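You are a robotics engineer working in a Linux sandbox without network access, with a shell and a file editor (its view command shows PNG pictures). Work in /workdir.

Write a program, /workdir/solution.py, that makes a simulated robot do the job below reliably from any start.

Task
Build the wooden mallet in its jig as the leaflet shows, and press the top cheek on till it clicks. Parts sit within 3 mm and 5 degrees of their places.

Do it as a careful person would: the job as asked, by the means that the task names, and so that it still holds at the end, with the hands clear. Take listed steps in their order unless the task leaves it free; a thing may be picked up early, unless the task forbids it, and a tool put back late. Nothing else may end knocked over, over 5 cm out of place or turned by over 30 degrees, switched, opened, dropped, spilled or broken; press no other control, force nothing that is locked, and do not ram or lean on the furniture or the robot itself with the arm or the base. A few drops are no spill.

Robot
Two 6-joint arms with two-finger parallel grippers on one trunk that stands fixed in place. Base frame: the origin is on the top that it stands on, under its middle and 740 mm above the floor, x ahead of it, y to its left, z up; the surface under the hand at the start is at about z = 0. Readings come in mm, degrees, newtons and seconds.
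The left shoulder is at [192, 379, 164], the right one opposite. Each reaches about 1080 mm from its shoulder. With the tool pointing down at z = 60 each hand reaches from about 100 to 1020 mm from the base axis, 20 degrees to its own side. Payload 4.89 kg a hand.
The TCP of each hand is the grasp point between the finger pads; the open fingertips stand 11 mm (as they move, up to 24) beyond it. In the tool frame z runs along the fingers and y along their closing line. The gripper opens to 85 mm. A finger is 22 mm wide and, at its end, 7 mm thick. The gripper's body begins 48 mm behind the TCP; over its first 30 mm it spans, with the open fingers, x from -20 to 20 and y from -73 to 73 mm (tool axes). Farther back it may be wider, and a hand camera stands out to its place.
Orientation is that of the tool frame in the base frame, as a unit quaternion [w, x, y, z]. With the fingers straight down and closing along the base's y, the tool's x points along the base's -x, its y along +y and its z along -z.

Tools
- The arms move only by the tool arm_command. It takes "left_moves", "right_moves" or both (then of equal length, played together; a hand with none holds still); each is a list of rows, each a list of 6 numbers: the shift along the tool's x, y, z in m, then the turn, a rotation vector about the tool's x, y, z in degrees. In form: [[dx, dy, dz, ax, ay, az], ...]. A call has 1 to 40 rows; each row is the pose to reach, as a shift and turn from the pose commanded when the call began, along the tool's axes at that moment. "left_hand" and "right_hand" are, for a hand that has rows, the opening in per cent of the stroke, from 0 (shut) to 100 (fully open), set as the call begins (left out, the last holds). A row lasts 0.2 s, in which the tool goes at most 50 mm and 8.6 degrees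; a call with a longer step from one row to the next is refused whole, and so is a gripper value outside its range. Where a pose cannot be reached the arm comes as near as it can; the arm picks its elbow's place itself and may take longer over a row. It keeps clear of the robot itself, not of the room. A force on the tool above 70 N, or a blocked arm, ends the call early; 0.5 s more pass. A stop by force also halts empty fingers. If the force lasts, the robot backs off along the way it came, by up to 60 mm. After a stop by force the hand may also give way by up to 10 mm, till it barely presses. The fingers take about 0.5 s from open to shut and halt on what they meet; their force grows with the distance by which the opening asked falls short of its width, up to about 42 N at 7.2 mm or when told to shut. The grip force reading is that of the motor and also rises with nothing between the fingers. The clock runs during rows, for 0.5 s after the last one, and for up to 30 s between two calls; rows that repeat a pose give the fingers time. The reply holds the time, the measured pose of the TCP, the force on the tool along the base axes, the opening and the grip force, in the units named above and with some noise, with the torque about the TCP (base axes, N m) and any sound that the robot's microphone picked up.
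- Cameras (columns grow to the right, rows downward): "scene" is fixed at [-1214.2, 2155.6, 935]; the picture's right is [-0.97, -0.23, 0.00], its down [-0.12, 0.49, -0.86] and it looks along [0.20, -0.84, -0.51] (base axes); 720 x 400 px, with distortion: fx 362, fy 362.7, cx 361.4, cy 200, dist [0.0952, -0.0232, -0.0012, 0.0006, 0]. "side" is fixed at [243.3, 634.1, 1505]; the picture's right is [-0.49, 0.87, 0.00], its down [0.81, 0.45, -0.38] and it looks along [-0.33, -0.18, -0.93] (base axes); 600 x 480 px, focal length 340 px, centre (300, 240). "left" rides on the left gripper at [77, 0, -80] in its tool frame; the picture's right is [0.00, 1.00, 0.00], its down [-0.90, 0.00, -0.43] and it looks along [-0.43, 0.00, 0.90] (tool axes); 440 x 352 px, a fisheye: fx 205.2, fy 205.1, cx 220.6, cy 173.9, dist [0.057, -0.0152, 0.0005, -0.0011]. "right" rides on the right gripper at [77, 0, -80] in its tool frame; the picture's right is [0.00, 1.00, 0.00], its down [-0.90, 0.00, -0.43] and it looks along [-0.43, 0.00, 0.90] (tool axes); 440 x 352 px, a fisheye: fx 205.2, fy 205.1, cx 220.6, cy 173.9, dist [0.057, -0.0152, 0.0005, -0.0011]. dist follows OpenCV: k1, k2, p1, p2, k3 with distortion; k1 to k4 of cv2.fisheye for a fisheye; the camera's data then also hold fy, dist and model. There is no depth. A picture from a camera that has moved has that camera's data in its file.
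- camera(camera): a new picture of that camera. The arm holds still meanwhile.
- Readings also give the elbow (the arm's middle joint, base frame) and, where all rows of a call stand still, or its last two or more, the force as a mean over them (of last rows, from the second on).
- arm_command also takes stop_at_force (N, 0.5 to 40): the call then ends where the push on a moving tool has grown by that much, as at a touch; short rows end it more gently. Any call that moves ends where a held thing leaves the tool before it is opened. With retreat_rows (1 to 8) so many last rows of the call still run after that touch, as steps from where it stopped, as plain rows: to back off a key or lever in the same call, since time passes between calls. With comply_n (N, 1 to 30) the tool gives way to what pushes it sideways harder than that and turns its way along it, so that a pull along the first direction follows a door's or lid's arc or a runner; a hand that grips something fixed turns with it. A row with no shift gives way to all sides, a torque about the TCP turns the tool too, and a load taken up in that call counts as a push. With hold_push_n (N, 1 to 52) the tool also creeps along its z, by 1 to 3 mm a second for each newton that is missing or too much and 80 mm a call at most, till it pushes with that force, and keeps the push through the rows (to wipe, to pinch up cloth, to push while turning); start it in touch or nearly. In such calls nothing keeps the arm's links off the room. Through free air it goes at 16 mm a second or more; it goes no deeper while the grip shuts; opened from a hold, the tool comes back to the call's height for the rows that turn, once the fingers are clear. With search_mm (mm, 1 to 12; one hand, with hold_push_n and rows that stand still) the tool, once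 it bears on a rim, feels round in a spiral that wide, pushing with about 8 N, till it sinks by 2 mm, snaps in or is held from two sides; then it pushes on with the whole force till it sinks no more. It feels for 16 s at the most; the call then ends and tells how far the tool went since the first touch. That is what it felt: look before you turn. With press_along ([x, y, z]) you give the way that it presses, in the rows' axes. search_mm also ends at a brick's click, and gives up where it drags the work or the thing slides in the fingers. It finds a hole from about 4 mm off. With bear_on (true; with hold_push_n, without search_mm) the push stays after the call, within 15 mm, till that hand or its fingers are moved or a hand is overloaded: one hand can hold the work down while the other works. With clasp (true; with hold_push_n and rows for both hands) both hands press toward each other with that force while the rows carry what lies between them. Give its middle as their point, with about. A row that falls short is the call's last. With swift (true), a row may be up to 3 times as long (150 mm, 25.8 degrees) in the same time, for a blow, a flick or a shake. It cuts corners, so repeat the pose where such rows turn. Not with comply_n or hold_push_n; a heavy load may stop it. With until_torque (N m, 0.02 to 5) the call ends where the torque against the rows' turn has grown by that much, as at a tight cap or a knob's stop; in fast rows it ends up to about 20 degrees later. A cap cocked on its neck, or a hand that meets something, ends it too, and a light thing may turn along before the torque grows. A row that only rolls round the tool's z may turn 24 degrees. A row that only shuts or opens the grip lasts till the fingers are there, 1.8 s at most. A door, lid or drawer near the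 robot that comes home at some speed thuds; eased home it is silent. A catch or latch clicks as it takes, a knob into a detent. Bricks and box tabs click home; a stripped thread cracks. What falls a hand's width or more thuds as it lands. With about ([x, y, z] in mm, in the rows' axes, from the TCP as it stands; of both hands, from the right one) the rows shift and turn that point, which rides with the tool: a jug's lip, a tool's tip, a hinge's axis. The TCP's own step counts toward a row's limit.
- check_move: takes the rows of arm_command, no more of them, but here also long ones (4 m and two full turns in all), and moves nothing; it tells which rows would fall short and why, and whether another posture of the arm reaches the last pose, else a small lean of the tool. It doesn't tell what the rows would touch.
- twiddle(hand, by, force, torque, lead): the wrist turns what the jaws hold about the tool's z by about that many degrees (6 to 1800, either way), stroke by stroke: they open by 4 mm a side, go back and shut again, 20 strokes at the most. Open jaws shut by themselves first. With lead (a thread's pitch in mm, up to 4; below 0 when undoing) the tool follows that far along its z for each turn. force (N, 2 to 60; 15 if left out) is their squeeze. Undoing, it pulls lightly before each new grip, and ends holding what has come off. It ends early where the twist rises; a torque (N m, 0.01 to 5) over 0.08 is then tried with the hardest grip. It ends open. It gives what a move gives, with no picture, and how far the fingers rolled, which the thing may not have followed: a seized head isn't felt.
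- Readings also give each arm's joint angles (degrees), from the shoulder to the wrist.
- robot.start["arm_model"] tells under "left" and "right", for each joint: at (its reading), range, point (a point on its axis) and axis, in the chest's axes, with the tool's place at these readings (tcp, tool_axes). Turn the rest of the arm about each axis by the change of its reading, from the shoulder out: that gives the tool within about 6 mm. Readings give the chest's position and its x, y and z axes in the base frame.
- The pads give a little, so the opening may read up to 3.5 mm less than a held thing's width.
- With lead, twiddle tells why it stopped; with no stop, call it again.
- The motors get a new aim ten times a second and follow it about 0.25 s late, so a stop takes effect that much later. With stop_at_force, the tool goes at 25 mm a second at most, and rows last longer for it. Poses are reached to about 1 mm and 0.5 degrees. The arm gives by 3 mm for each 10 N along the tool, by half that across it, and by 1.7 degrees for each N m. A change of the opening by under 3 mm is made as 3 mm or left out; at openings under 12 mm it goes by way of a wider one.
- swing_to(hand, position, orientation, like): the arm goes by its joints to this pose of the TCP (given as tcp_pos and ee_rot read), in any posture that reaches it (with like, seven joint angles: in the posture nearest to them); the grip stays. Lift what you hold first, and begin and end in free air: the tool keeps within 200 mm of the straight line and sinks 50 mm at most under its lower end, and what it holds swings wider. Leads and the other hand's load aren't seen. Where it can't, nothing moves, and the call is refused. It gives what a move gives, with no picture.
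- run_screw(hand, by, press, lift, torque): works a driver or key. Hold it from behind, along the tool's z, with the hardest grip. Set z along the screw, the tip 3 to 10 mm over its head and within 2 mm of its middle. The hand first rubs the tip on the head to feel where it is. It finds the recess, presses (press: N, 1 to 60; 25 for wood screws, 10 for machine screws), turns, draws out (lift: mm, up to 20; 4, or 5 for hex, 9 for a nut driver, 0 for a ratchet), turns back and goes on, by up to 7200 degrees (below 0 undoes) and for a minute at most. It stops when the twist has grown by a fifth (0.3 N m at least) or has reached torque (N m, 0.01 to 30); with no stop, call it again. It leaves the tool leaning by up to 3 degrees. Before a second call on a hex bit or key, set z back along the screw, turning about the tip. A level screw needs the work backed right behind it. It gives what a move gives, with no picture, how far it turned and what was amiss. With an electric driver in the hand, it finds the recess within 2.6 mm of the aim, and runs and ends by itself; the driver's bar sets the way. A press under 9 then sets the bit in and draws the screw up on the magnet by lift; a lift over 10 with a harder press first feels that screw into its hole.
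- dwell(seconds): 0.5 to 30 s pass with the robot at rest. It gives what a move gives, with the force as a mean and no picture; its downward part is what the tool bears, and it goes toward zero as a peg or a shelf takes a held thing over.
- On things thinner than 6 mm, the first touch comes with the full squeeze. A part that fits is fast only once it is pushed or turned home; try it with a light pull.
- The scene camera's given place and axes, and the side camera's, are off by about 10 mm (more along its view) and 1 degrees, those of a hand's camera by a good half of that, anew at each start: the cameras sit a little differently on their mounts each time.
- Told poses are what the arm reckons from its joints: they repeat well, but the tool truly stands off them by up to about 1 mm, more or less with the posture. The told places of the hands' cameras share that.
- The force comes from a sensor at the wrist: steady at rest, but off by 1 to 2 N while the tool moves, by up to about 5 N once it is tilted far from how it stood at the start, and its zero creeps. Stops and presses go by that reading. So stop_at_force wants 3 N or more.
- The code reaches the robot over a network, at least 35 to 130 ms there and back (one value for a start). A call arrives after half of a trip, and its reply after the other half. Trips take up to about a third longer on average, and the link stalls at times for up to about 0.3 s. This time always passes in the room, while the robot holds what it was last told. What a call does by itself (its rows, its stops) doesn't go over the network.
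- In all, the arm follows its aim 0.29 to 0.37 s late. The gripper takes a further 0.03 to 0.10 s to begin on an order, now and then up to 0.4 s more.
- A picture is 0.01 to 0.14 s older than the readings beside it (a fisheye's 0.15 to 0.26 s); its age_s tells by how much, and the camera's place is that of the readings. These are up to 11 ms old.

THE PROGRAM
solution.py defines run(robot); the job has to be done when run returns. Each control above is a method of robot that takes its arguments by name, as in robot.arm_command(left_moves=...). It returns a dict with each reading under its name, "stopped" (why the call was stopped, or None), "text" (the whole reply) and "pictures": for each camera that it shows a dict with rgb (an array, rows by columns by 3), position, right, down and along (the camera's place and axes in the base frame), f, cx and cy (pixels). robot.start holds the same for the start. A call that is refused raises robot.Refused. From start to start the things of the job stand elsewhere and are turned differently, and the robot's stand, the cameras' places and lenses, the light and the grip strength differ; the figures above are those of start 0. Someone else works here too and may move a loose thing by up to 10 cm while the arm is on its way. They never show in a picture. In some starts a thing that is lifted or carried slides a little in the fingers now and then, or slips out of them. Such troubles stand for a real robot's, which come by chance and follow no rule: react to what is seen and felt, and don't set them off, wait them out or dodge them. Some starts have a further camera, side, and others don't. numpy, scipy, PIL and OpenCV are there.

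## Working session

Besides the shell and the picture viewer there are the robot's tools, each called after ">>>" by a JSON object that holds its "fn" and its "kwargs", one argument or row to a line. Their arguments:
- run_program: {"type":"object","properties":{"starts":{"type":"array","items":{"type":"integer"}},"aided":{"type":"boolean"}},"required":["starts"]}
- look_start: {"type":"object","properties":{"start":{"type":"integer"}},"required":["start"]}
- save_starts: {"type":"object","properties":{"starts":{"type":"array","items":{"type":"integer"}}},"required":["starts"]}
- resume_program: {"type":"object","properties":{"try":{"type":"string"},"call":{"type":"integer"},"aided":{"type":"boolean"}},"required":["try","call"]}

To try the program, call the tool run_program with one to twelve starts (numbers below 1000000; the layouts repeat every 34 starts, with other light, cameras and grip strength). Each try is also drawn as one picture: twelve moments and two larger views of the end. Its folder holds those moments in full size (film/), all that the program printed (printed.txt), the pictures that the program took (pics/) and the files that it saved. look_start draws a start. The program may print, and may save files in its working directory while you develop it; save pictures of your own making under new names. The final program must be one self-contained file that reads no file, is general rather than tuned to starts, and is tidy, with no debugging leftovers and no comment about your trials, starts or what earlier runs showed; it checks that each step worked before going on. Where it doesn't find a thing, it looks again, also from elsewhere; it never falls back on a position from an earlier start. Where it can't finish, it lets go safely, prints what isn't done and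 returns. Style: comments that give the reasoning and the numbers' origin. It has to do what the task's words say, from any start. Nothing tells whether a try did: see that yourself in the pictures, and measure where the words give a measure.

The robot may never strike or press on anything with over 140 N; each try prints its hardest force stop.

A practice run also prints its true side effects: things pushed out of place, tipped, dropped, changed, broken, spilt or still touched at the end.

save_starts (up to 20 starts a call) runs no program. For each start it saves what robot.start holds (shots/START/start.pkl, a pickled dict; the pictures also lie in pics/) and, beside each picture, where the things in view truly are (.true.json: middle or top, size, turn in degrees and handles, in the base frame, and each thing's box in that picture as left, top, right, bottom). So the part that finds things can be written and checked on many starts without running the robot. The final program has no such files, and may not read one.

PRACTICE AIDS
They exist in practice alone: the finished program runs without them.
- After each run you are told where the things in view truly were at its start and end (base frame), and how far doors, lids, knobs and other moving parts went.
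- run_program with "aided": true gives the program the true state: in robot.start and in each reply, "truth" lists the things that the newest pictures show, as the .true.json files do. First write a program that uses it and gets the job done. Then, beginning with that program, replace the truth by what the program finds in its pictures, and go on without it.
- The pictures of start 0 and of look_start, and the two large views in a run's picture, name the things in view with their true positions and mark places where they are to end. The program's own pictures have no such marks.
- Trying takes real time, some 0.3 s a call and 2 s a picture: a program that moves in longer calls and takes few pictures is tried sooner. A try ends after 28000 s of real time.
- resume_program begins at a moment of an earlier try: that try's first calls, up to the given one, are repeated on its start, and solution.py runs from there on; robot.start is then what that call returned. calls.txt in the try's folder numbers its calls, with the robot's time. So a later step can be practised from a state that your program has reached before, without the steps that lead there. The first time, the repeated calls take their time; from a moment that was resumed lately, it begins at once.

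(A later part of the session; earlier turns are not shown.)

```bash
cd /workdir; ls; wc -l src/*; cat mk.sh; cat src/a_head.py src/b_kin.py src/c_shapes.py
```

```text
__pycache__
ba0.py
ba1.py
c0.npy
cam.py
dev.py
dims.py
ed.py
kin.py
leaf.npy
lg.sh
lib.py
m1.png
m2.png
m3.png
mk.sh
mont.py
ortho.py
pics
runs
shots
solution.py
src
start0
t1.py
t2.py
t3.py
t4.py
t5.py
t6.py
tab.py
truth.py
   54 src/a_head.py
   96 src/b_kin.py
  155 src/c_shapes.py
  298 src/d_vision.py
  156 src/e_bench.py
   82 src/f_grips.py
   76 src/g_arm.py
  429 src/h_build.py
   31 src/t_survey.py
   32 src/z_dev.py
 1409 total
#!/bin/bash
# mk.sh -> development build; mk.sh final -> without the development lines
cd /workdir
if [ "$1" = final ]; then cat src/[a-s]_*.py | grep -v '# DEV$' > solution.py; else cat src/[a-s]_*.py src/z_dev.py > solution.py; fi
python3 -m py_compile solution.py && wc -l solution.py
"""Builds the wooden mallet in its jig."""
import itertools

import cv2
import numpy as np
from scipy.ndimage import gaussian_filter1d
from scipy.spatial.transform import Rotation

UP = np.array([0.0, 0.0, 1.0])


class Setback(Exception):
    """A step has gone wrong, but may be tried again after a fresh look."""


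class Failure(Exception):
    """The job cannot be finished."""


def unit(v):
    return v / np.maximum(np.linalg.norm(v, axis=-1, keepdims=True), 1e-9)


def wrap(degrees, period=360.0):
    return (degrees + period / 2) % period - period / 2


def frame(x=0.0, y=0.0, z=0.0, yaw=0.0):
    """A level 4 x 4 frame."""
    return nudge([x, y, z, 0.0, 0.0, yaw])


def nudge(step):
    """The frame that a shift (mm) and a rotation vector (degrees) lead to."""
    result = np.eye(4)
    result[:3, :3] = cv2.Rodrigues(np.radians(np.asarray(step[3:], float)))[0]
    result[:3, 3] = step[:3]
    return result


def apply(transform, points):
    return np.asarray(points, float) @ transform[:3, :3].T + transform[:3, 3]


def heading(transform):
    """The turn of a frame about the vertical, read from its y axis."""
    return np.degrees(np.arctan2(-transform[0, 1], transform[1, 1]))


def lean(transform):
    """How far a frame's z axis is off the vertical."""
    return np.degrees(np.arccos(np.clip(transform[2, 2], -1, 1)))


# ---------------------------------------------------------------------------
# The arms
#
# A tool pose is (x, y, z, yaw, tilt).  The closing line always stays level, as
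# the parts' gripped faces are upright.  With a tilt the wrist leans towards
# the direction `yaw`, and the camera, on the other side, rises.

# Link sizes in mm, from robot.start["arm_model"]; the arms are mirror images.
ARM_BASE = {"left": np.array([60.0, 420.0, 164.0]), "right": np.array([60.0, -420.0, 164.0])}
UPPER_ARM, FOREARM, WRIST_ASIDE, WRIST_AHEAD, WRIST_TO_TCP = 425.0, 392.0, 134.0, 100.0, 242.0
MAST = (np.zeros(3), np.array([0.0, 0.0, 1200.0]), 45.0)  # the post between the arms


def tool_frames(poses):
    poses = np.asarray(poses, float)
    yaw, tilt = np.radians(poses[..., 3]), np.radians(poses[..., 4:5])
    ahead = np.stack([np.cos(yaw), np.sin(yaw), 0 * yaw], -1)
    result = np.zeros(poses.shape[:-1] + (4, 4))
    result[..., :3, 0] = np.sin(tilt) * UP - np.cos(tilt) * ahead
    result[..., :3, 1] = np.cross(UP, ahead)
    result[..., :3, 2] = -np.cos(tilt) * UP - np.sin(tilt) * ahead
    result[..., :3, 3] = poses[..., :3]
    result[..., 3, 3] = 1
    return result


def tool_pose(transform):
    """The pose nearest to a tool frame."""
    return np.r_[transform[:3, 3], heading(transform), np.degrees(np.arctan2(transform[2, 0], -transform[2, 2]))]


def fingertip(width):
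    """How far the fingertips stand beyond the TCP, as felt on the bench."""
    return np.interp(width, [17, 29, 42, 58, 68, 85], [24.4, 23.9, 22.4, 20.0, 17.0, 11.1])


def gap(capsule, other):
    """Distance between capsules (end, end, radius); the first is sampled along its length."""
    start, end, radius = capsule
    points = start + np.linspace(0, 1, 9).reshape((-1,) + (1,) * start.ndim) * (end - start)
    axis = other[1] - other[0]
    along = np.clip(((points - other[0]) * axis).sum(-1) / (axis * axis).sum(-1), 0, 1)
    return np.linalg.norm(points - other[0] - along[..., None] * axis, axis=-1).min(0) - radius - other[2]


class Posture:
    """Elbow-up inverse kinematics of one arm for many tool poses, with capsules round its links."""

    def __init__(self, side, poses):
        tool = tool_frames(np.atleast_2d(poses))
        tcp, across, closing, along = (tool[:, :3, k] for k in (3, 0, 1, 2))
        hand = 1.0 if side == "right" else -1.0
        base = ARM_BASE[side]
        wrist3 = tcp - WRIST_TO_TCP * along
        out = wrist3 - base
        radius = np.hypot(out[:, 0], out[:, 1])
        bearing = np.arctan2(out[:, 1], out[:, 0]) - hand * np.arcsin(np.minimum(WRIST_ASIDE / radius, 1))
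        ahead = np.stack([np.cos(bearing), np.sin(bearing), 0 * bearing], -1)
        aside = hand * np.cross(UP, ahead)
        link = hand * unit(np.cross(along, aside))
        wrist2 = wrist3 - WRIST_AHEAD * link
        wrist1 = wrist2 - 127 * aside
        forward, rise = ((wrist1 - base) * ahead).sum(-1), wrist1[:, 2] - base[2]
        cosine = (forward ** 2 + rise ** 2 - UPPER_ARM ** 2 - FOREARM ** 2) / (2 * UPPER_ARM * FOREARM)
        bend = np.arccos(np.clip(cosine, -1, 1))
        lift = np.arctan2(forward, rise) - np.arctan2(FOREARM * np.sin(bend), UPPER_ARM + FOREARM * np.cos(bend))
        upper = np.sin(lift)[:, None] * ahead + np.cos(lift)[:, None] * UP
        elbow = base + 7 * aside + UPPER_ARM * upper
        roll = np.degrees(np.arctan2((np.cross(-link, across) * along).sum(-1), -(link * across).sum(-1)))
        self.bearing = wrap(np.degrees(bearing))
        # The joints' ranges less a few degrees; a nearly straight elbow is left out too.
        self.reachable = ((radius > WRIST_ASIDE + 20) & (abs(self.bearing) < 166) & (abs(roll) < 168)
                          & (bend > np.radians(20)) & (bend < np.radians(161)) & (lift > np.radians(-90)))
        centre = np.broadcast_to(base, tcp.shape)
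        self.trunk = [(centre - 164 * UP, centre + 20 * UP, 60),
                      (base + 38 * aside, base + 158 * aside, 60),
                      (base + 138 * aside, base + 138 * aside + 400 * upper, 50)]
        self.forearm = [(elbow + 20 * aside, elbow + 140 * aside, 55), (elbow, wrist1, 38)]
        self.wrist = [(wrist1 - 20 * aside, wrist1 + 120 * aside, 40),
                      (wrist2 - 10 * link, wrist2 + 110 * link, 40),
                      (wrist3 - 20 * along, wrist3 + 100 * along, 40)]
        self.hand = [(tcp - 142 * along, tcp - 52 * along, 22),
                     (tcp - 65 * along - 40 * closing, tcp - 65 * along + 40 * closing, 22),
                     (tcp + 77 * across - 100 * along, tcp + 47 * across - 105 * along, 2)]
        self.links = self.trunk + self.forearm + self.wrist + self.hand

    def free(self, others, margin):
        """Which poses keep clear of the robot itself.

        With these capsules, 40 mm is the margin at which check_move stops objecting.
        """
        gaps = [gap(a, b) for a in self.wrist + self.hand for b in self.trunk]
        gaps += [gap(a, b) - 10 for a in self.links[1:] for b in others]
        return self.reachable & (np.min(gaps, 0) > margin)


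# ---------------------------------------------------------------------------
# The parts and the jig
#
# Sizes in mm, measured in calibrated close views.  Each frame has its origin
# on the underside and, once the part is built in, the jig's axes: x along the
# mallet's head, y from the handle towards the head.

THICK = 19.0  # every part is cut from the same board
BOARD_TOP = 12.0
PEGS = [(x, y) for x in (-45.0, 45.0) for y in (-14.0, 14.0)]
PEG_RADIUS, PEG_TOP = 4.0, 49.0

# Weights of red, green and blue under which a surface is brighter than its surroundings.
REDDISH = (1.3, -0.8, 0.0)
RED_ON_GREEN = (1.2, -1.2, 0.0)
PALE = (0.4, 0.3, 0.1)
DARK = (-0.6, -0.2, 0.0)


def rectangle(x0, x1, y0, y1):
    x0, x1, y0, y1 = min(x0, x1), max(x0, x1), min(y0, y1), max(y0, y1)
    return [(x0, y0), (x1, y0), (x1, y1), (x0, y1)]


class Slab:
    """An upright convex prism; its corners run anticlockwise."""

    def __init__(self, corners, low, high, tint=PALE, creased=True):
        self.corners, self.low, self.high = np.array(corners, float), low, high
        self.tint, self.creased = tint, creased
        along = unit(np.roll(self.corners, -1, 0) - self.corners)
        self.sides = np.c_[along[:, 1], -along[:, 0], np.zeros(len(along))]
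        self.normals = np.vstack([self.sides, UP, -UP])
        self.offsets = np.r_[(self.sides[:, :2] * self.corners).sum(1), high, -low]

    def depth(self, points):
        """How far inside the points lie; negative outside."""
        return (self.offsets - points @ self.normals.T).min(-1)

    def hides(self, points, eye, grow):
        """Whether the sight lines from the points to the eye cross the slab, grown by so much."""
        room = self.offsets + grow - points @ self.normals.T
        rate = (eye - points) @ self.normals.T
        crossing = room / np.where(abs(rate) < 1e-9, 1e-9, rate)
        enter = np.where(rate <= -1e-9, crossing, 0).max(-1)
        leave = np.where(rate > -1e-9, crossing, 1).min(-1)
        return enter < leave


class Shape:
    """Slabs, round holes in the top, and pegs, with sample points along their edges."""

    def __init__(self, slabs, holes=(), pegs=(), spacing=3.0):
        self.slabs, self.holes, self.pegs = slabs, holes, pegs
        self.top = slabs[0].high
        rows = []
        for slab in slabs:
            for start, end, side in zip(slab.corners, np.roll(slab.corners, -1, 0), slab.sides):
                length = np.linalg.norm(end - start)
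                count = max(1, int(length / spacing))
                for share in (1.5 + (np.arange(count) + 0.5) / count * (length - 3)) / length:
                    point = np.r_[start + share * (end - start), slab.high]
                    if all(other.depth(point + 0.5 * side - 0.5 * UP) < 0 for other in slabs):
                        rows.append([*point, *side, *slab.tint, slab.high - slab.low, slab.creased])
        rows = np.array(rows)
        self.rim, self.outward, self.tint = rows[:, :3], rows[:, 3:6], rows[:, 6:9]
        self.wall, self.creased = rows[:, 9], rows[:, 10] > 0
        turn = np.linspace(0, 2 * np.pi, 16, endpoint=False)
        self.ring = np.c_[np.cos(turn), np.sin(turn), 0 * turn]
        self.posts = [Slab(np.add(peg, PEG_RADIUS * self.ring[::2, :2]), THICK, PEG_TOP) for peg in pegs]
        self.solids = slabs + self.posts

    def edges(self, eye, focal, fine):
        """The edges that face the eye: (points, tangents, outward directions, tints, weights).

        Outlines are always there; the creases between top and side are added for fine work.
        """
        rows = []

        def add(points, outward, tint, weight=1.0, tangents=None):
            tangents = np.cross(UP, outward) if tangents is None else tangents
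            rows.append([*np.broadcast_arrays(points, tangents, outward, tint), np.full(len(points), weight)])

        sight = eye - self.rim
        # How wide the side face looks, in pixels.  A narrow one blurs its two edges together.
        wide = focal * self.wall * (sight * self.outward).sum(1) / (sight * sight).sum(1)
        hidden, plain = wide < 0.6, wide > (3.0 if fine else 0.6)
        add(self.rim[hidden], self.outward[hidden], self.tint[hidden])
        # An edge that rests on something lies in its own shadow, and counts less.
        add(self.rim[plain] - self.wall[plain, None] * UP, self.outward[plain], self.tint[plain], 0.35 if fine else 1)
        if fine:
            add(self.rim[~hidden & self.creased], self.outward[~hidden & self.creased], PALE)
            for hole in self.holes:
                add(np.r_[hole, self.top] + PEG_RADIUS * self.ring, self.ring, DARK)
            for peg in self.pegs:
                foot = np.r_[peg, 0.0]
                towards = unit((eye - foot) * [1, 1, 0])
                grazing = PEG_RADIUS / max(np.hypot(*(eye - foot)[:2]), PEG_RADIUS)
                tip = self.ring[self.ring @ towards < grazing]  # the rim under the 1 mm chamfer
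                add(foot + (PEG_TOP - 1) * UP + 0.97 * PEG_RADIUS * tip, tip, PALE)
                for sign in (-1, 1) if grazing < 0.5 else ():
                    side = grazing * towards + sign * np.sqrt(1 - grazing ** 2) * np.cross(UP, towards)
                    heights = np.arange(THICK + 6, PEG_TOP - 2, 3.0)[:, None]
                    add(foot + PEG_RADIUS * side + heights * UP, side, PALE, tangents=UP)
        return [np.concatenate(column) for column in zip(*rows)]


def core_block(sign):
    """The block for the end of the head at sign * x.  Its inner face slopes by 5 degrees."""
    corners = [(sign * x, y) for x, y in [(-31.8, -29), (20, -29), (20, 29), (-26.7, 29)]]
    return Shape([Slab(corners[::sign], 0, THICK, REDDISH)], holes=[(0, -14), (0, 14)])


def handle_shape():
    """A dovetail at the head's end (+y), a waist, and a grip with a hanging hole."""
    half_widths = [(-150, 16.9), (-80, 16.2), (45, 12.8), (86, 12.8), (150, 18.2)]
    slabs = [Slab([(-w0, y0), (w0, y0), (w1, y1), (-w1, y1)], 0, THICK, (0.9, -0.1, 0.0))
             for (y0, w0), (y1, w1) in zip(half_widths, half_widths[1:])]
    return Shape(slabs, holes=[(0, -135)], spacing=5.0)


def jig_shape():
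    """The board, the four corner stops round the head, and the saddle for the handle."""
    slabs = [Slab(rectangle(-82, 82, -275, 54), 0, BOARD_TOP, RED_ON_GREEN, creased=False)]
    for sx in (-1, 1):
        for sy in (-1, 1):
            slabs.append(Slab(rectangle(sx * 65.6, sx * 77.5, sy * 14, sy * 41.5), BOARD_TOP, 19.6, creased=False))
            slabs.append(Slab(rectangle(sx * 42, sx * 65.6, sy * 29.6, sy * 41.5), BOARD_TOP, 19.6, creased=False))
        slabs.append(Slab(rectangle(sx * 18.5, sx * 32, -245, -215), BOARD_TOP, 38.6, creased=False))
    slabs.append(Slab(rectangle(-18.5, 18.5, -245, -215), BOARD_TOP, BOARD_TOP + THICK, creased=False))
    return Shape(slabs, spacing=5.0)


CHEEK = Slab(rectangle(-65, 65, -29, 29), 0, THICK, REDDISH)
SHAPES = {
    "jig": jig_shape(),
    "pegged cheek": Shape([CHEEK], pegs=PEGS),
    "far block": core_block(1),
    "near block": core_block(-1),
    "handle": handle_shape(),
    "top cheek": Shape([CHEEK]),
}


class Body:
    """A part or the jig, with its frame in the base frame."""

    def __init__(self, name, pose):
        self.name, self.shape, self.pose = name, SHAPES[name], pose

    @property
    def place(self):
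        return self.pose[:3, 3]
```

```bash
cd /workdir; cat src/d_vision.py
```

```text
# ---------------------------------------------------------------------------
# Seeing

def gripper_slabs(width):
    """Boxes round the pads, their links and the gripper's body, in the tool frame."""
    tip, half = fingertip(width), width / 2
    slabs = [Slab(rectangle(-38, 38, -45, 45), -150, -70)]
    for sign in (-1, 1):
        slabs.append(Slab(rectangle(-11, 11, sign * half, sign * (half + 9)), tip - 38, tip))
        slabs.append(Slab(rectangle(-15, 15, sign * (half + 2), sign * (half + 32)), tip - 62, tip - 30))
        slabs.append(Slab(rectangle(-20, 20, 0, sign * 73), -90, min(tip - 55, -40)))
    return slabs


class Camera:
    """A hand camera.  `mount` takes its told frame to its true one."""

    def __init__(self):
        self.mount = np.eye(4)
        self.calibrated = False


class Picture:
    """A fisheye picture, and what the robot itself hides in it."""

    def __init__(self, data, camera, tool, width, links):
        self.rgb = data["rgb"].astype(np.float32)
        self.focal = np.array([data["f"], data.get("fy", data["f"])])
        self.centre = np.array([data["cx"], data["cy"]])
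        self.distortion = np.asarray(data["dist"], float)
        self.camera, self.tool, self.links = camera, tool, links
        self.gripper = gripper_slabs(width)
        left, _, right = np.linalg.svd(np.c_[data["right"], data["down"], data["along"]])
        self.told = np.eye(4)
        self.told[:3, :3], self.told[:3, 3] = left @ right, data["position"]

    @property
    def pose(self):
        return self.told @ self.camera.mount

    def lens(self, points):
        """Pixels of points in the camera's frame."""
        radius = np.maximum(np.hypot(points[..., 0], points[..., 1]), 1e-9)
        angle = np.minimum(np.arctan2(radius, points[..., 2]), 1.4)
        bent = angle * np.polyval(np.r_[self.distortion[::-1], 1], angle ** 2)
        return self.centre + self.focal * points[..., :2] * (bent / radius)[..., None]

    def project(self, points):
        return self.lens(apply(np.linalg.inv(self.pose), points))

    def inside(self, pixels, border=4):
        """Within the frame and the lens's bright circle (1.08 focal lengths)."""
        size = np.array(self.rgb.shape[1::-1])
        return ((pixels > border).all(-1) & (pixels < size - 1 - border).all(-1)
                & (np.linalg.norm((pixels - self.centre) / self.focal, axis=-1) < 1.08))

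    def sample(self, pixels, image=None):
        grid = pixels.reshape(-1, pixels.shape[-2], 2).astype(np.float32)
        values = cv2.remap(self.rgb if image is None else image, grid[..., 0], grid[..., 1], cv2.INTER_LINEAR)
        return values.reshape(pixels.shape[:-1] + values.shape[2:])

    def shows(self, points, body=None, others=()):
        """Which points (base frame) are in plain view."""
        eye = self.pose[:3, 3]
        seen = self.inside(self.project(points))
        blockers = [(self.tool, self.gripper, 1.5)]
        blockers += [(other.pose, other.shape.solids, 1.0) for other in others if other is not body]
        if body is not None:
            blockers.append((body.pose, body.shape.solids, -0.4))
        for pose, slabs, grow in blockers:
            back = np.linalg.inv(pose)
            local, local_eye = apply(back, points), apply(back, eye)
            for slab in slabs:
                seen &= ~slab.hides(local, local_eye, grow)
        sight = points - eye
        for start, end, radius in self.links:
            for centre in np.linspace(start, end, 2 + int(np.linalg.norm(end - start) / radius)):
                share = np.clip(sight @ (centre - eye) / (sight * sight).sum(-1), 0, 1)
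                seen &= np.linalg.norm(eye + share[..., None] * sight - centre, axis=-1) > radius + 5
        return seen

    def mat(self):
        """Which pixels show the bench's green mat.

        Greenness is about 0.2 there and under 0.06 on grey or white, whatever the colour cast.
        """
        rgb = cv2.GaussianBlur(self.rgb, (0, 0), 1.2)
        greenness = np.log(rgb + 8) @ [-0.5, 1, -0.5]
        green = (greenness > 0.08) & (rgb[..., 1] > 25)
        green &= greenness > 0.55 * np.median(np.r_[greenness[green], 0.2])
        return cv2.morphologyEx(green.astype(np.uint8), cv2.MORPH_OPEN, np.ones((3, 3), np.uint8))


class Match:
    """Where a picture shows a body's edges, each sought within `reach` pixels of its expected place."""

    FAINT = 2.5  # grey levels per pixel; the grain of wood and camera stays under this

    def __init__(self, picture, body, others, reach, fine):
        self.picture, self.body = picture, body
        to_camera = np.linalg.inv(picture.pose) @ body.pose
        edges = body.shape.edges(np.linalg.inv(to_camera)[:3, 3], picture.focal[0], fine)
        seen = picture.shows(apply(body.pose, edges[0]), body, others)
        self.points, tangents, outward, tints, self.weights = (column[seen] for column in edges)
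        self.count = len(self.points)
        if not self.count:
            return
        pixels = picture.lens(apply(to_camera, self.points))
        along = unit(picture.lens(apply(to_camera, self.points + 0.1 * tangents)) - pixels)
        self.across = along[:, ::-1] * [1, -1]
        self.across *= np.sign(((picture.lens(apply(to_camera, self.points + 0.1 * outward)) - pixels)
                                * self.across).sum(1, keepdims=True))
        steps = np.arange(-reach - 2.5, reach + 2.51, 0.5)
        line = pixels[:, None] + steps[:, None] * self.across[:, None]
        profile = np.mean([picture.sample(line + shift * along[:, None]) for shift in (-1.5, -0.5, 0.5, 1.5)], 0)
        change = -2 * gaussian_filter1d(profile, 1.5, axis=1, order=1)[:, 4:-4]
        if body.place[2] < BOARD_TOP / 2:
            fall = (change * tints[:, None]).sum(-1)
        else:  # off the mat, the background may be lighter or darker
            fall = 0.55 * np.linalg.norm(change, axis=-1)
        steps, before, here, after = steps[5:-5], fall[:, :-2], fall[:, 1:-1], fall[:, 2:]
        peaks = np.where((here >= before) & (here > after), here, 0)
        best = (np.sqrt(np.maximum(peaks, 0)) * (1 - 0.4 * (steps / reach) ** 2)).argmax(1)
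        before, here, after, self.strength = (a[np.arange(self.count), best] for a in (before, here, after, peaks))
        self.offset = steps[best] + 0.25 * (before - after) / np.minimum(before - 2 * here + after, -1e-6)
        self.found = self.strength > self.FAINT
        self.targets = pixels + np.where(self.found, self.offset, 0)[:, None] * self.across

    def linearised(self, scale):
        """Misses in pixels, their weights, and their derivatives by the body's frame and the camera's."""
        to_camera = np.linalg.inv(self.picture.pose) @ self.body.pose
        seen_at = apply(to_camera, self.points)
        pixels = self.picture.lens(seen_at)
        miss = ((pixels - self.targets) * self.across).sum(1)
        slope = np.stack([((self.picture.lens(seen_at + 0.01 * axis) - pixels) * self.across).sum(1)
                          for axis in np.eye(3)], 1) / 0.01
        local = slope @ to_camera[:3, :3]
        weight = self.weights * self.found * np.minimum(self.strength / 12, 1) / (1 + (miss / scale) ** 2) ** 2
        return (miss, weight, np.c_[local, np.radians(np.cross(self.points, local))],
                -np.c_[slope, np.radians(np.cross(seen_at, slope))])


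# How far a body may be off its first guess: shifts in mm and turns in degrees, in its own frame.
LYING = np.array([20, 20, 0.01, 0.01, 0.01, 15])
TUMBLED = np.array([20, 20, 10, 15, 15, 15])
MOUNT_PLAY = np.array([6, 6, 12, 0.7, 0.7, 0.7])


def difference(before, after):
    """The nudge that leads from one frame to another."""
    step = np.linalg.inv(before) @ after
    return np.r_[step[:3, 3], Rotation.from_matrix(step[:3, :3]).as_rotvec(degrees=True)]


def fit(bodies, pictures, reaches=(4, 3, 2, 1.5), play=LYING, others=(), camera=None):
    """Moves the bodies, and the camera's mount if it is given, till their edges meet the pictures'."""
    guesses = [body.pose for body in bodies] + [np.eye(4)]
    stiffness = 1 / np.r_[np.tile(play, len(bodies)), MOUNT_PLAY] ** 2
    for reach in reaches:
        matches = [(index, Match(picture, body, [*bodies, *others], reach, fine=reach <= 3))
                   for index, body in enumerate(bodies) for picture in pictures]
        for scale in (reach, 0.7 * reach, 0.5 * reach):
            poses = [body.pose for body in bodies] + [camera.mount if camera else np.eye(4)]
            normal = np.diag(stiffness)
            pull = stiffness * np.concatenate([difference(*pair) for pair in zip(guesses, poses)])
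            for index, match in matches:
                if match.count:
                    miss, weight, by_body, by_mount = match.linearised(scale)
                    rows = np.zeros((match.count, len(stiffness)))
                    rows[:, 6 * index:6 * index + 6] = by_body
                    rows[:, -6:] = by_mount * (match.picture.camera is camera)
                    normal += rows.T @ (weight[:, None] * rows)
                    pull += rows.T @ (weight * miss)
            steps = -np.linalg.solve(normal, pull).reshape(-1, 6)
            for body, step in zip(bodies, steps):
                body.pose = body.pose @ nudge(step)
            if camera:
                camera.mount = camera.mount @ nudge(steps[-1])


def support(body, pictures, others=()):
    """The share of the body's visible edges that the pictures show where they belong; near views count most."""
    hits = total = 0.0
    for picture in pictures:
        match = Match(picture, body, others, 2, fine=True)
        if match.count:
            weight = np.linalg.norm(picture.pose[:3, 3] - body.place) ** -2
            hits += weight * match.weights @ (match.found * np.exp(-0.5 * (match.offset / 0.8) ** 2))
            total += weight * max(match.weights.sum(), 0.3 * len(body.shape.rim))
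    return hits / total if total else 0.0


def slid_pose(body, picture, others):
    """Where a held part is now.

    Between the pads it can slide, mostly downwards and by some 6 mm at a time, and pitch.  A close fit
    catches about half of that, so it is started from a grid of such slides.
    """
    closing = body.pose[:3, :3].T @ picture.tool[:3, 1]
    across = np.rint(closing)
    along = np.cross(across, UP)
    play = np.r_[3 * abs(along) + abs(across) + 4 * UP, 4 * abs(across) + 0.3 * abs(along) + 0.5 * UP]
    trials = []
    for shift, drop, pitch in itertools.product((0, -3.5, 3.5), (0, 5, 10), (0, -7, 7)):
        trial = Body(body.name, body.pose @ nudge(np.r_[shift * along - drop * UP, pitch * across]))
        fit([trial], [picture], (3, 2, 1.5), play, others)
        # Of two that fit alike, the smaller slide is the likelier.
        change = difference(body.pose, trial.pose)
        trials.append((support(trial, [picture], others) - 0.004 * np.linalg.norm(change), trial.pose))
    return max(trials, key=lambda trial: trial[0])


def contrast(body, pictures, spots, beside, others=()):
    """How much brighter the spots are than the points beside them (body's frame); None if not in view."""
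    spots, beside = apply(body.pose, spots), apply(body.pose, beside)
    ratios, weights = [], []
    for picture in pictures:
        seen = picture.shows(spots, None, [b for b in others if b is not body]) & picture.shows(beside)
        if seen.any():
            one, other = (picture.sample(picture.project(points[seen])) @ PALE + 3 for points in (spots, beside))
            ratios.append(np.median(np.log(one / other)))
            weights.append(np.linalg.norm(picture.pose[:3, 3] - body.place) ** -4)
    return np.exp(np.average(ratios, weights=weights)) if ratios else None


def likeness(body, pictures, others=()):
    """The edge support, cut down where holes, pegs or colour belie the body's name."""
    score, shape = support(body, pictures, others), body.shape
    if shape.holes:
        holes = np.c_[shape.holes, [THICK] * len(shape.holes)]
        ratio = contrast(body, pictures, holes, holes + [9, 0, 0], others)
        score *= 0.8 if ratio is None else np.interp(ratio, [0.7, 0.9], [1, 0.4])
    elif "cheek" in body.name:
        tips = np.c_[PEGS, [PEG_TOP - 2] * 4]
        ratio = contrast(body, pictures, tips, tips * [0.5, 1, THICK / (PEG_TOP - 2)], others)
        score *= 0.8 if ratio is None else np.interp(ratio, [1.2, 1.5], [0.4, 1] if shape.pegs else [1, 0.4])
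    return score


class TopView:
    """The pictures laid together on the level plane at height z."""

    def __init__(self, pictures, z, area, cell):
        (x0, x1), (y0, y1) = area
        self.z, self.cell, self.origin = z, cell, np.array([x0, y0])
        grid = np.stack(np.meshgrid(np.arange(x0, x1, cell), np.arange(y0, y1, cell), [z], indexing="ij"), -1)[:, :, 0]
        self.layers, mat = [], 0
        for picture in pictures:
            seen = picture.shows(grid[::3, ::3].reshape(-1, 3)).reshape(grid[::3, ::3].shape[:2])
            seen = cv2.erode(np.kron(seen, np.ones((3, 3))), np.ones((3, 3)))[:len(grid), :grid.shape[1]]
            weight = seen * (100 / np.linalg.norm(grid - picture.pose[:3, 3], axis=-1)) ** 4
            pixels = picture.project(grid)
            self.layers.append((cv2.GaussianBlur(picture.sample(pixels), (0, 0), 1.0), weight))
            mat = mat + weight * picture.sample(pixels, picture.mat())
        self.weight = sum(weight for _, weight in self.layers) + 1e-12
        # A thing's middle lies in a patch that is not mat, and not far from that patch's edge.
        self.depth = cell * cv2.distanceTransform(np.uint8(mat < 0.5 * self.weight), cv2.DIST_L2, 3)

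    def candidates(self, name, count, turn_step=5.0, taken=()):
        """Bodies at the places where the outline of the shape's top fits best, away from the taken ones."""
        shape, bins = SHAPES[name], 24
        level = shape.rim[:, 2] == shape.top
        stride = max(1, level.sum() // 40)
        rim, outward = shape.rim[level][::stride], shape.outward[level][::stride]
        falls = np.zeros((bins,) + self.weight.shape, np.float32)
        for rgb, weight in self.layers:
            by_x, by_y = np.gradient(rgb @ np.float32(shape.slabs[0].tint))
            for k in range(bins // 2):
                angle = 2 * np.pi * k / bins
                fall = -(np.cos(angle) * by_x + np.sin(angle) * by_y)
                square = (fall ** 2 / (np.hypot(by_x, by_y) + 1) / (abs(fall) + 5)) * weight / self.weight
                falls[k] += square * (fall > 0)
                falls[k + bins // 2] += square * (fall < 0)
        middle = (rim.min(0) + rim.max(0)) / 2 * [1, 1, 0]
        pad = int(np.abs(rim - middle).max() * 1.5 / self.cell) + 2
        falls = np.pad(falls, ((0, 0), (pad, pad), (pad, pad)))
        cells = np.argwhere((self.depth > 4) & (self.depth < 110))
        for body in taken:
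            local = apply(np.linalg.inv(body.pose), np.c_[self.origin + self.cell * cells, np.zeros(len(cells))])
            cells = cells[np.all([slab.depth(local * [1, 1, 0] + UP) < 0 for slab in body.shape.slabs], 0)]
        flat = (cells[:, 0] + pad) * falls.shape[2] + cells[:, 1] + pad
        turns = np.arange(0, 360, turn_step)
        scores = np.zeros((len(turns), len(cells)), np.float32)
        for row, yaw in zip(scores, turns):
            shifts = np.rint(apply(frame(yaw=yaw), rim - middle) / self.cell).astype(int)
            sides = np.rint((np.degrees(np.arctan2(outward[:, 1], outward[:, 0])) + yaw) * bins / 360).astype(int)
            for (dx, dy, _), side in zip(shifts, sides % bins):
                row += falls[side].ravel()[flat + dx * falls.shape[2] + dy]
        bodies = []
        while len(bodies) < count and scores.size and scores.max() > 0.15 * len(rim):
            turn, cell = np.unravel_index(scores.argmax(), scores.shape)
            x, y = self.origin + self.cell * cells[cell]
            bodies.append(Body(name, frame(x, y, self.z - shape.top, turns[turn]) @ frame(*-middle)))
            near = np.linalg.norm(cells - cells[cell], axis=1) * self.cell < 0.4 * np.abs(rim - middle).max()
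            scores[np.ix_(abs(wrap(turns - turns[turn], 180 if "cheek" in name else 360)) < 40, near)] = 0
        return bodies
```

```bash
cd /workdir; cat src/e_bench.py src/f_grips.py src/g_arm.py
```

```text
# ---------------------------------------------------------------------------
# The bench as a height map

TALLEST = 280.0  # the leaflets, at 265 mm, are the tallest things on the bench
WALL = 720.0  # the window wall stands at x = 740
CELL = 2.0
CORNER = np.array([-200.0, -700.0])
CELLS = np.stack(np.meshgrid(np.arange(500), np.arange(900), indexing="ij"), -1) * CELL + CORNER


def cell_of(points):
    index = np.rint((points[..., :2] - CORNER) / CELL).astype(int)
    return np.clip(index[..., 0], 0, CELLS.shape[0] - 1), np.clip(index[..., 1], 0, CELLS.shape[1] - 1)


def widen(heights, mm):
    size = 2 * int(mm / CELL) + 1
    return cv2.dilate(heights, cv2.getStructuringElement(cv2.MORPH_ELLIPSE, (size, size)))


def relief(bodies):
    """The height map of the bodies alone."""
    heights = np.zeros(CELLS.shape[:2], np.float32)
    for body in bodies:
        for slab in body.shape.solids:
            corners = np.vstack([apply(body.pose, np.c_[slab.corners, [z] * len(slab.corners)])
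                                 for z in (slab.low, slab.high)])
            outline = cv2.convexHull(np.rint(16 * (corners[:, 1::-1] - CORNER[::-1]) / CELL).astype(np.int32))
            patch = cv2.fillConvexPoly(np.zeros_like(heights), outline, float(corners[:, 2].max()), shift=4)
            heights = np.maximum(heights, patch)
    return heights


def overlap(body, others):
    """Whether the body's outline covers more of the others' than a poor fit could."""
    return ((relief([body]) > 0) & (relief(others) > 0)).sum() * CELL ** 2 > 300


def clutter_from(pictures, bodies):
    """The most that anything but the bodies can stand up.

    A sight line that reaches the mat has passed through free air, so each cell
    is lower than the lowest such line over it.
    """
    coarse = CELLS[1::3, 1::3]
    heights = np.full(coarse.shape[:2], TALLEST, np.float32)
    for picture in pictures:
        mat = picture.mat()
        for z in np.arange(0, min(TALLEST, picture.pose[2, 3] - 20), 6.0):
            rows, columns = np.nonzero(heights > z)
            pixels = picture.project(np.c_[coarse[rows, columns], np.full(len(rows), z)])
            free = picture.inside(pixels)
            free[free] = mat[tuple(np.rint(pixels[free, ::-1]).astype(int).T)] > 0
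            heights[rows[free], columns[free]] = z
    heights = cv2.morphologyEx(heights, cv2.MORPH_OPEN, np.ones((3, 3), np.uint8))  # stains on the mat
    heights = np.kron(heights, np.ones((3, 3), np.float32))[:CELLS.shape[0], :CELLS.shape[1]]
    known = relief(bodies)
    heights[widen(known, 6) > 0] = 0
    heights[(widen(known, 24) > 0) & (heights < 50)] = 0  # the bodies' shadows and the gaps between them
    for base in ARM_BASE.values():  # the arms' own feet, which Posture.free looks after
        heights[np.linalg.norm(CELLS - base[:2], axis=-1) < 150] = 0
    return heights


def box_points(low, high, spacing):
    """Points on the faces of a box."""
    axes = [np.linspace(a, b, 2 + int(abs(b - a) / spacing)) for a, b in zip(low, high)]
    points = np.stack(np.meshgrid(*axes), -1).reshape(-1, 3)
    return points[((points == low) | (points == high)).any(1)]


def hand_points(opening, grip_width):
    """Points round the hand in the tool frame, 1 mm off the pads and some 4 mm off the rest."""
    tip, half = fingertip(grip_width), opening / 2
    finger = np.vstack([box_points((-12, half, tip - 18), (12, half + 8, tip), 6),
                        box_points((-14, half, tip - 42), (14, half + 15, tip - 18), 10),
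                        box_points((-18, half, -65), (18, half + 35, tip - 42), 12)])
    return np.vstack([finger, finger * [1, -1, 1],
                      box_points((-24, -74, -100), (24, 74, -62), 16),
                      box_points((-24, -30, -62), (24, 30, -44), 12),
                      box_points((-44, -48, -160), (44, 48, -76), 22),
                      box_points((44, -26, -125), (102, 26, -66), 18)])  # the camera


def load_points(name, in_hand):
    """Points round the underside of a held part, in the tool frame."""
    return apply(in_hand, SHAPES[name].rim[::2] * [1, 1, 0] + UP)


class Room:
    """Tells which tool poses are clear of the bench's things and of the robot, as these stand just now."""

    AROUND = np.vstack([[[np.cos(a), np.sin(a), 0] for a in np.arange(8) * np.pi / 4], -UP])

    def __init__(self, side, clutter, bodies, other_arm):
        self.side, self.others = side, [MAST, *other_arm]
        self.tight = np.maximum(clutter, relief(bodies))
        self.tight[CELLS[..., 0] > WALL] = 2000
        # Travel gets 12 mm all round, as the arm cuts corners by up to 10 mm.
        self.roomy = widen(self.tight, 12) + 12

    def allows(self, poses, points, travel=False, margin=40.0):
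        poses = np.atleast_2d(poses)
        posture, tools = Posture(self.side, poses), tool_frames(poses)
        clear = posture.free(self.others, margin)
        placed = points @ tools[clear, :3, :3].transpose(0, 2, 1) + tools[clear, None, :3, 3]
        clear[clear] = (placed[..., 2] > (self.roomy if travel else self.tight)[cell_of(placed)]).all(1)
        for start, end, radius in posture.forearm + posture.wrist:
            skin = np.linspace(start, end, 5)[:, :, None] + (radius + 8) * self.AROUND
            clear &= (skin[..., 2] > self.roomy[cell_of(skin)]).all((0, 2))
        return clear

    def route(self, start, goal, points):
        """Waypoints from one pose to another: up, across as low as possible, and down.  None if there are none."""
        base = ARM_BASE[self.side][:2]
        lowest = min(start[2], goal[2])
        for height in lowest + np.array([0, 25, 50, 80, 120, 170, 230, 300, 380]):
            first, last = raised(start, max(0, height - start[2])), raised(goal, max(0, height - goal[2]))
            # Rising meets nothing on the bench, and the arm may begin a little inside its margin.
            if not (self.allows([first, last], points, True, 37).all()
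                    and Posture(self.side, between(start, first)).free(self.others, 37).all()
                    and self.allows(between(last, goal), points, False, 38).all()):
                continue
            turn = wrap(goal[3] - start[3])
            # The last joint's range may call for the long way round, and the trunk for a curve or a step outwards.
            for out, curved, sweep in itertools.product((0, 70, 150, -100), (False, True),
                                                        (turn, turn - np.copysign(360, turn))):
                last[3] = start[3] + sweep
                near, far = (pose + np.r_[out * unit(pose[:2] - base), 0, 0, 0] for pose in (first, last))
                across = [first, *(arc(near, far, base) if curved else (near, far)), last]
                poses = np.vstack([between(*leg) for leg in zip(across, across[1:])])
                if self.allows(poses, points, True, 37).all():
                    return [*across, raised(last, goal[2] - last[2])]
        return None


def raised(pose, mm):
    return pose + np.array([0, 0, mm, 0, 0])


def between(start, end, mm=12.0, degrees=6.0):
    """Evenly spaced poses after the start, up to the end."""
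    count = max(1.0, np.linalg.norm(end[:3] - start[:3]) / mm, np.linalg.norm(end[3:] - start[3:]) / degrees)
    return np.linspace(start, end, 1 + int(np.ceil(count)))[1:]


def arc(start, end, centre):
    """Poses on a curve round the arm's base, passing in front of it."""
    ends = np.array([start[:2], end[:2]]) - centre
    radius = np.linspace(*np.linalg.norm(ends, axis=1), 7)
    angle = np.linspace(*np.arctan2(ends[:, 1], ends[:, 0]), 7)
    poses = np.linspace(start, end, 7)
    poses[:, :2] = centre + radius[:, None] * np.c_[np.cos(angle), np.sin(angle)]
    return poses


# ---------------------------------------------------------------------------
# Grips and places

# The leaflet's steps 2 to 6, with each part's place in the jig's frame.  Its view from above
# shows the handle's dovetail standing 8 mm proud of the head.
STEPS = {
    "pegged cheek": frame(0, 0, BOARD_TOP),
    "far block": frame(45, 0, BOARD_TOP + THICK),
    "near block": frame(-45, 0, BOARD_TOP + THICK),
    "handle": frame(0, 29 + 8 - 150, BOARD_TOP + THICK),
    "top cheek": frame(0, 0, BOARD_TOP + 2 * THICK),
}
RISE = 60.0  # the hand comes down from this far over a grip, where the fingertips clear the pegs


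class Grip:
    """A way to take a part by two opposite sides.

    `turn` is the tool's yaw in the part's frame, `shift` runs along the gripped
    sides from the centre of mass, `above` is the fingertips' height over the
    part's underside, and `spare` is how much wider than the part the fingers
    open on their way down.  Only a firm grip is good for building a part in.
    """

    def __init__(self, name, turn, tilt, shift, above, spare):
        middle = {"far block": -4.6, "near block": 4.6}.get(name, 0.0)
        self.width, self.firm = 58.0, above < THICK / 2
        if name == "handle":
            self.width = 2 * np.interp(shift, [-80, 45], [16.2, 12.8])
        elif turn % 180:  # across a block's wedge, at the wider edge of the pads
            self.width, self.firm = 50.2, False
        self.turn, self.opening = turn, self.width + spare
        slope = np.radians(tilt)
        tip = above + 11 * abs(np.sin(slope))  # a corner of the 22 mm pad is its lowest point
        height = tip + fingertip(self.width) * np.cos(slope)
        back = (height - (tip + THICK) / 2) * np.tan(slope)
        spot = (middle, shift) if turn % 180 else (middle + shift, 0)
        self.tool = frame(*spot, 0, turn) @ tool_frames([back, 0, height, 0, tilt])
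        # With these tilts the camera looks down on the held part's end, and so sees if it slides.
        liked = 25 if name == "handle" else 15
        self.cost = abs(shift) / 8 + abs(tilt - liked) / 10 + above / 2 - spare / 2 - self.firm

    def at(self, part_pose):
        return tool_pose(part_pose @ self.tool)

    @staticmethod
    def choices(name):
        """All grips of a part, the best first: central, deep and with room to spare.

        The shallow ones keep the fingertips over the jig's board, for a part that lies close beside it.
        """
        turns, shifts = {"pegged cheek": ((0, 180), (0, -12, 12, -24, 24)),
                         "top cheek": ((0, 180), (0, -15, 15, -30, 30)),
                         "handle": ((90, 270), (0, -20, 20, -40, 40, -60))}.get(name, ((0, 90, 180, 270), (0, -8, 8)))
        grips = itertools.product(turns, (0, 8, 15, 20, 25, 30, 36, -8, -15), shifts, (3, 7, BOARD_TOP + 2), (14, 8))
        return sorted((Grip(name, *grip) for grip in grips), key=lambda grip: grip.cost)


def usable(room, grips, part_pose, margin=41.0):
    """Those of the grips with which the hand can come down on a part at this pose."""
    clear = np.zeros(len(grips), bool)
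    for size in {(grip.opening, grip.width) for grip in grips}:
        chosen = [k for k, grip in enumerate(grips) if (grip.opening, grip.width) == size]
        poses = np.array([grips[k].at(part_pose) for k in chosen])
        points = hand_points(*size)
        low = room.allows(poses, points, margin=margin)
        low[low] = room.allows(raised(poses[low], RISE), points, margin=margin)
        clear[chosen] = low
    return [grip for grip, fine in zip(grips, clear) if fine]


def passable(room, name, grip, source, target):
    """Whether there is a way to carry the part from one pose to another in this grip."""
    points = np.vstack([hand_points(grip.width, grip.width), load_points(name, np.linalg.inv(grip.tool))])
    return room.route(raised(grip.at(source), 25), raised(grip.at(target), RISE), points) is not None


def goals(name, head):
    """A part's place, given the frame of the mallet's head; a cheek fits either way round."""
    return [head @ STEPS[name] @ frame(yaw=turn) for turn in ((0, 180) if "cheek" in name else (0,))]


# ---------------------------------------------------------------------------
# Moving

class Arm:
    """One arm, its latest readings, and its camera."""

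    def __init__(self, robot, side):
        self.robot, self.side, self.camera = robot, side, Camera()
        self.sounds = []
        self.read(robot.start)
        self.aim = self.tool  # the commanded pose, from which rows count

    def read(self, reply):
        w, x, y, z = reply[f"{self.side}_ee_rot"]
        self.tool = frame(*reply[f"{self.side}_tcp_pos"])
        self.tool[:3, :3] = Rotation.from_quat([x, y, z, w]).as_matrix()
        self.width = reply[f"{self.side}_width"]
        self.force = np.array(reply[f"{self.side}_contact_force"])
        self.stopped = reply.get("stopped")
        self.sounds += [line for line in reply.get("text", "").splitlines() if line.startswith("heard:")]
        note(self, reply)  # DEV

    @property
    def pose(self):
        return tool_pose(self.tool)

    @property
    def links(self):
        return [(start[0], end[0], radius) for start, end, radius in Posture(self.side, self.pose).links]

    def play(self, tools, **options):
        """Runs through the tool frames, one a row.  Returns False if it was stopped on the way."""
        for first in range(0, len(tools), 40):
            chunk = tools[first:first + 40]
            rows = np.array([difference(self.aim, tool) for tool in chunk]) / [1000, 1000, 1000, 1, 1, 1]
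            self.read(self.robot.arm_command(**{f"{self.side}_moves": rows.round(6).tolist()}, **options))
            # Each move lands some 0.3 mm off its aim by chance, so the reading only corrects a share of it.
            miss = difference(chunk[-1], self.tool)
            trusted = not self.stopped and abs(miss).max() < 1.5
            self.aim = chunk[-1] @ nudge(0.3 * miss) if trusted else self.tool
            if self.stopped:
                return False
        return True

    def follow(self, waypoints, mm=36.0, **options):
        """Goes along the waypoints in rows of at most so many mm and 7 degrees, then rests for two rows."""
        poses = [self.pose]
        poses[0][3] = waypoints[0][3] - wrap(waypoints[0][3] - poses[0][3])
        for waypoint in waypoints:
            if abs(waypoint - poses[-1]).max() > 1e-6:
                poses += [*between(poses[-1], waypoint, mm, 7.0)]
        return self.play(tool_frames(poses[1:] + 2 * poses[-1:]), **options)

    def shift(self, place, mm=12.0, **options):
        """Takes the TCP straight to a place, without any turn."""
        count = 1 + int(np.linalg.norm(place - self.aim[:3, 3]) / mm)
        tools = np.repeat(self.aim[None], count + 2, 0)
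        tools[:, :3, 3] = np.vstack([np.linspace(self.aim[:3, 3], place, count + 1)[1:], place, place])
        return self.play(tools, **options)

    def rise(self, mm):
        return self.shift(self.tool[:3, 3] + mm * UP)

    def push_down(self, force, rows, **options):
        self.play(rows * [self.aim], hold_push_n=force, press_along=(-UP @ self.aim[:3, :3]).tolist(), **options)
        self.aim = self.tool

    def set_fingers(self, opening):
        self.play(2 * [self.aim], **{f"{self.side}_hand": float(np.clip(opening / 0.85, 0, 100))})

    def picture(self, other_links):
        reply = self.robot.camera(camera=self.side)
        self.truth = reply.get("truth")  # DEV
        return Picture(reply["pictures"][self.side], self.camera, self.tool, self.width, self.links[:3] + other_links)
```

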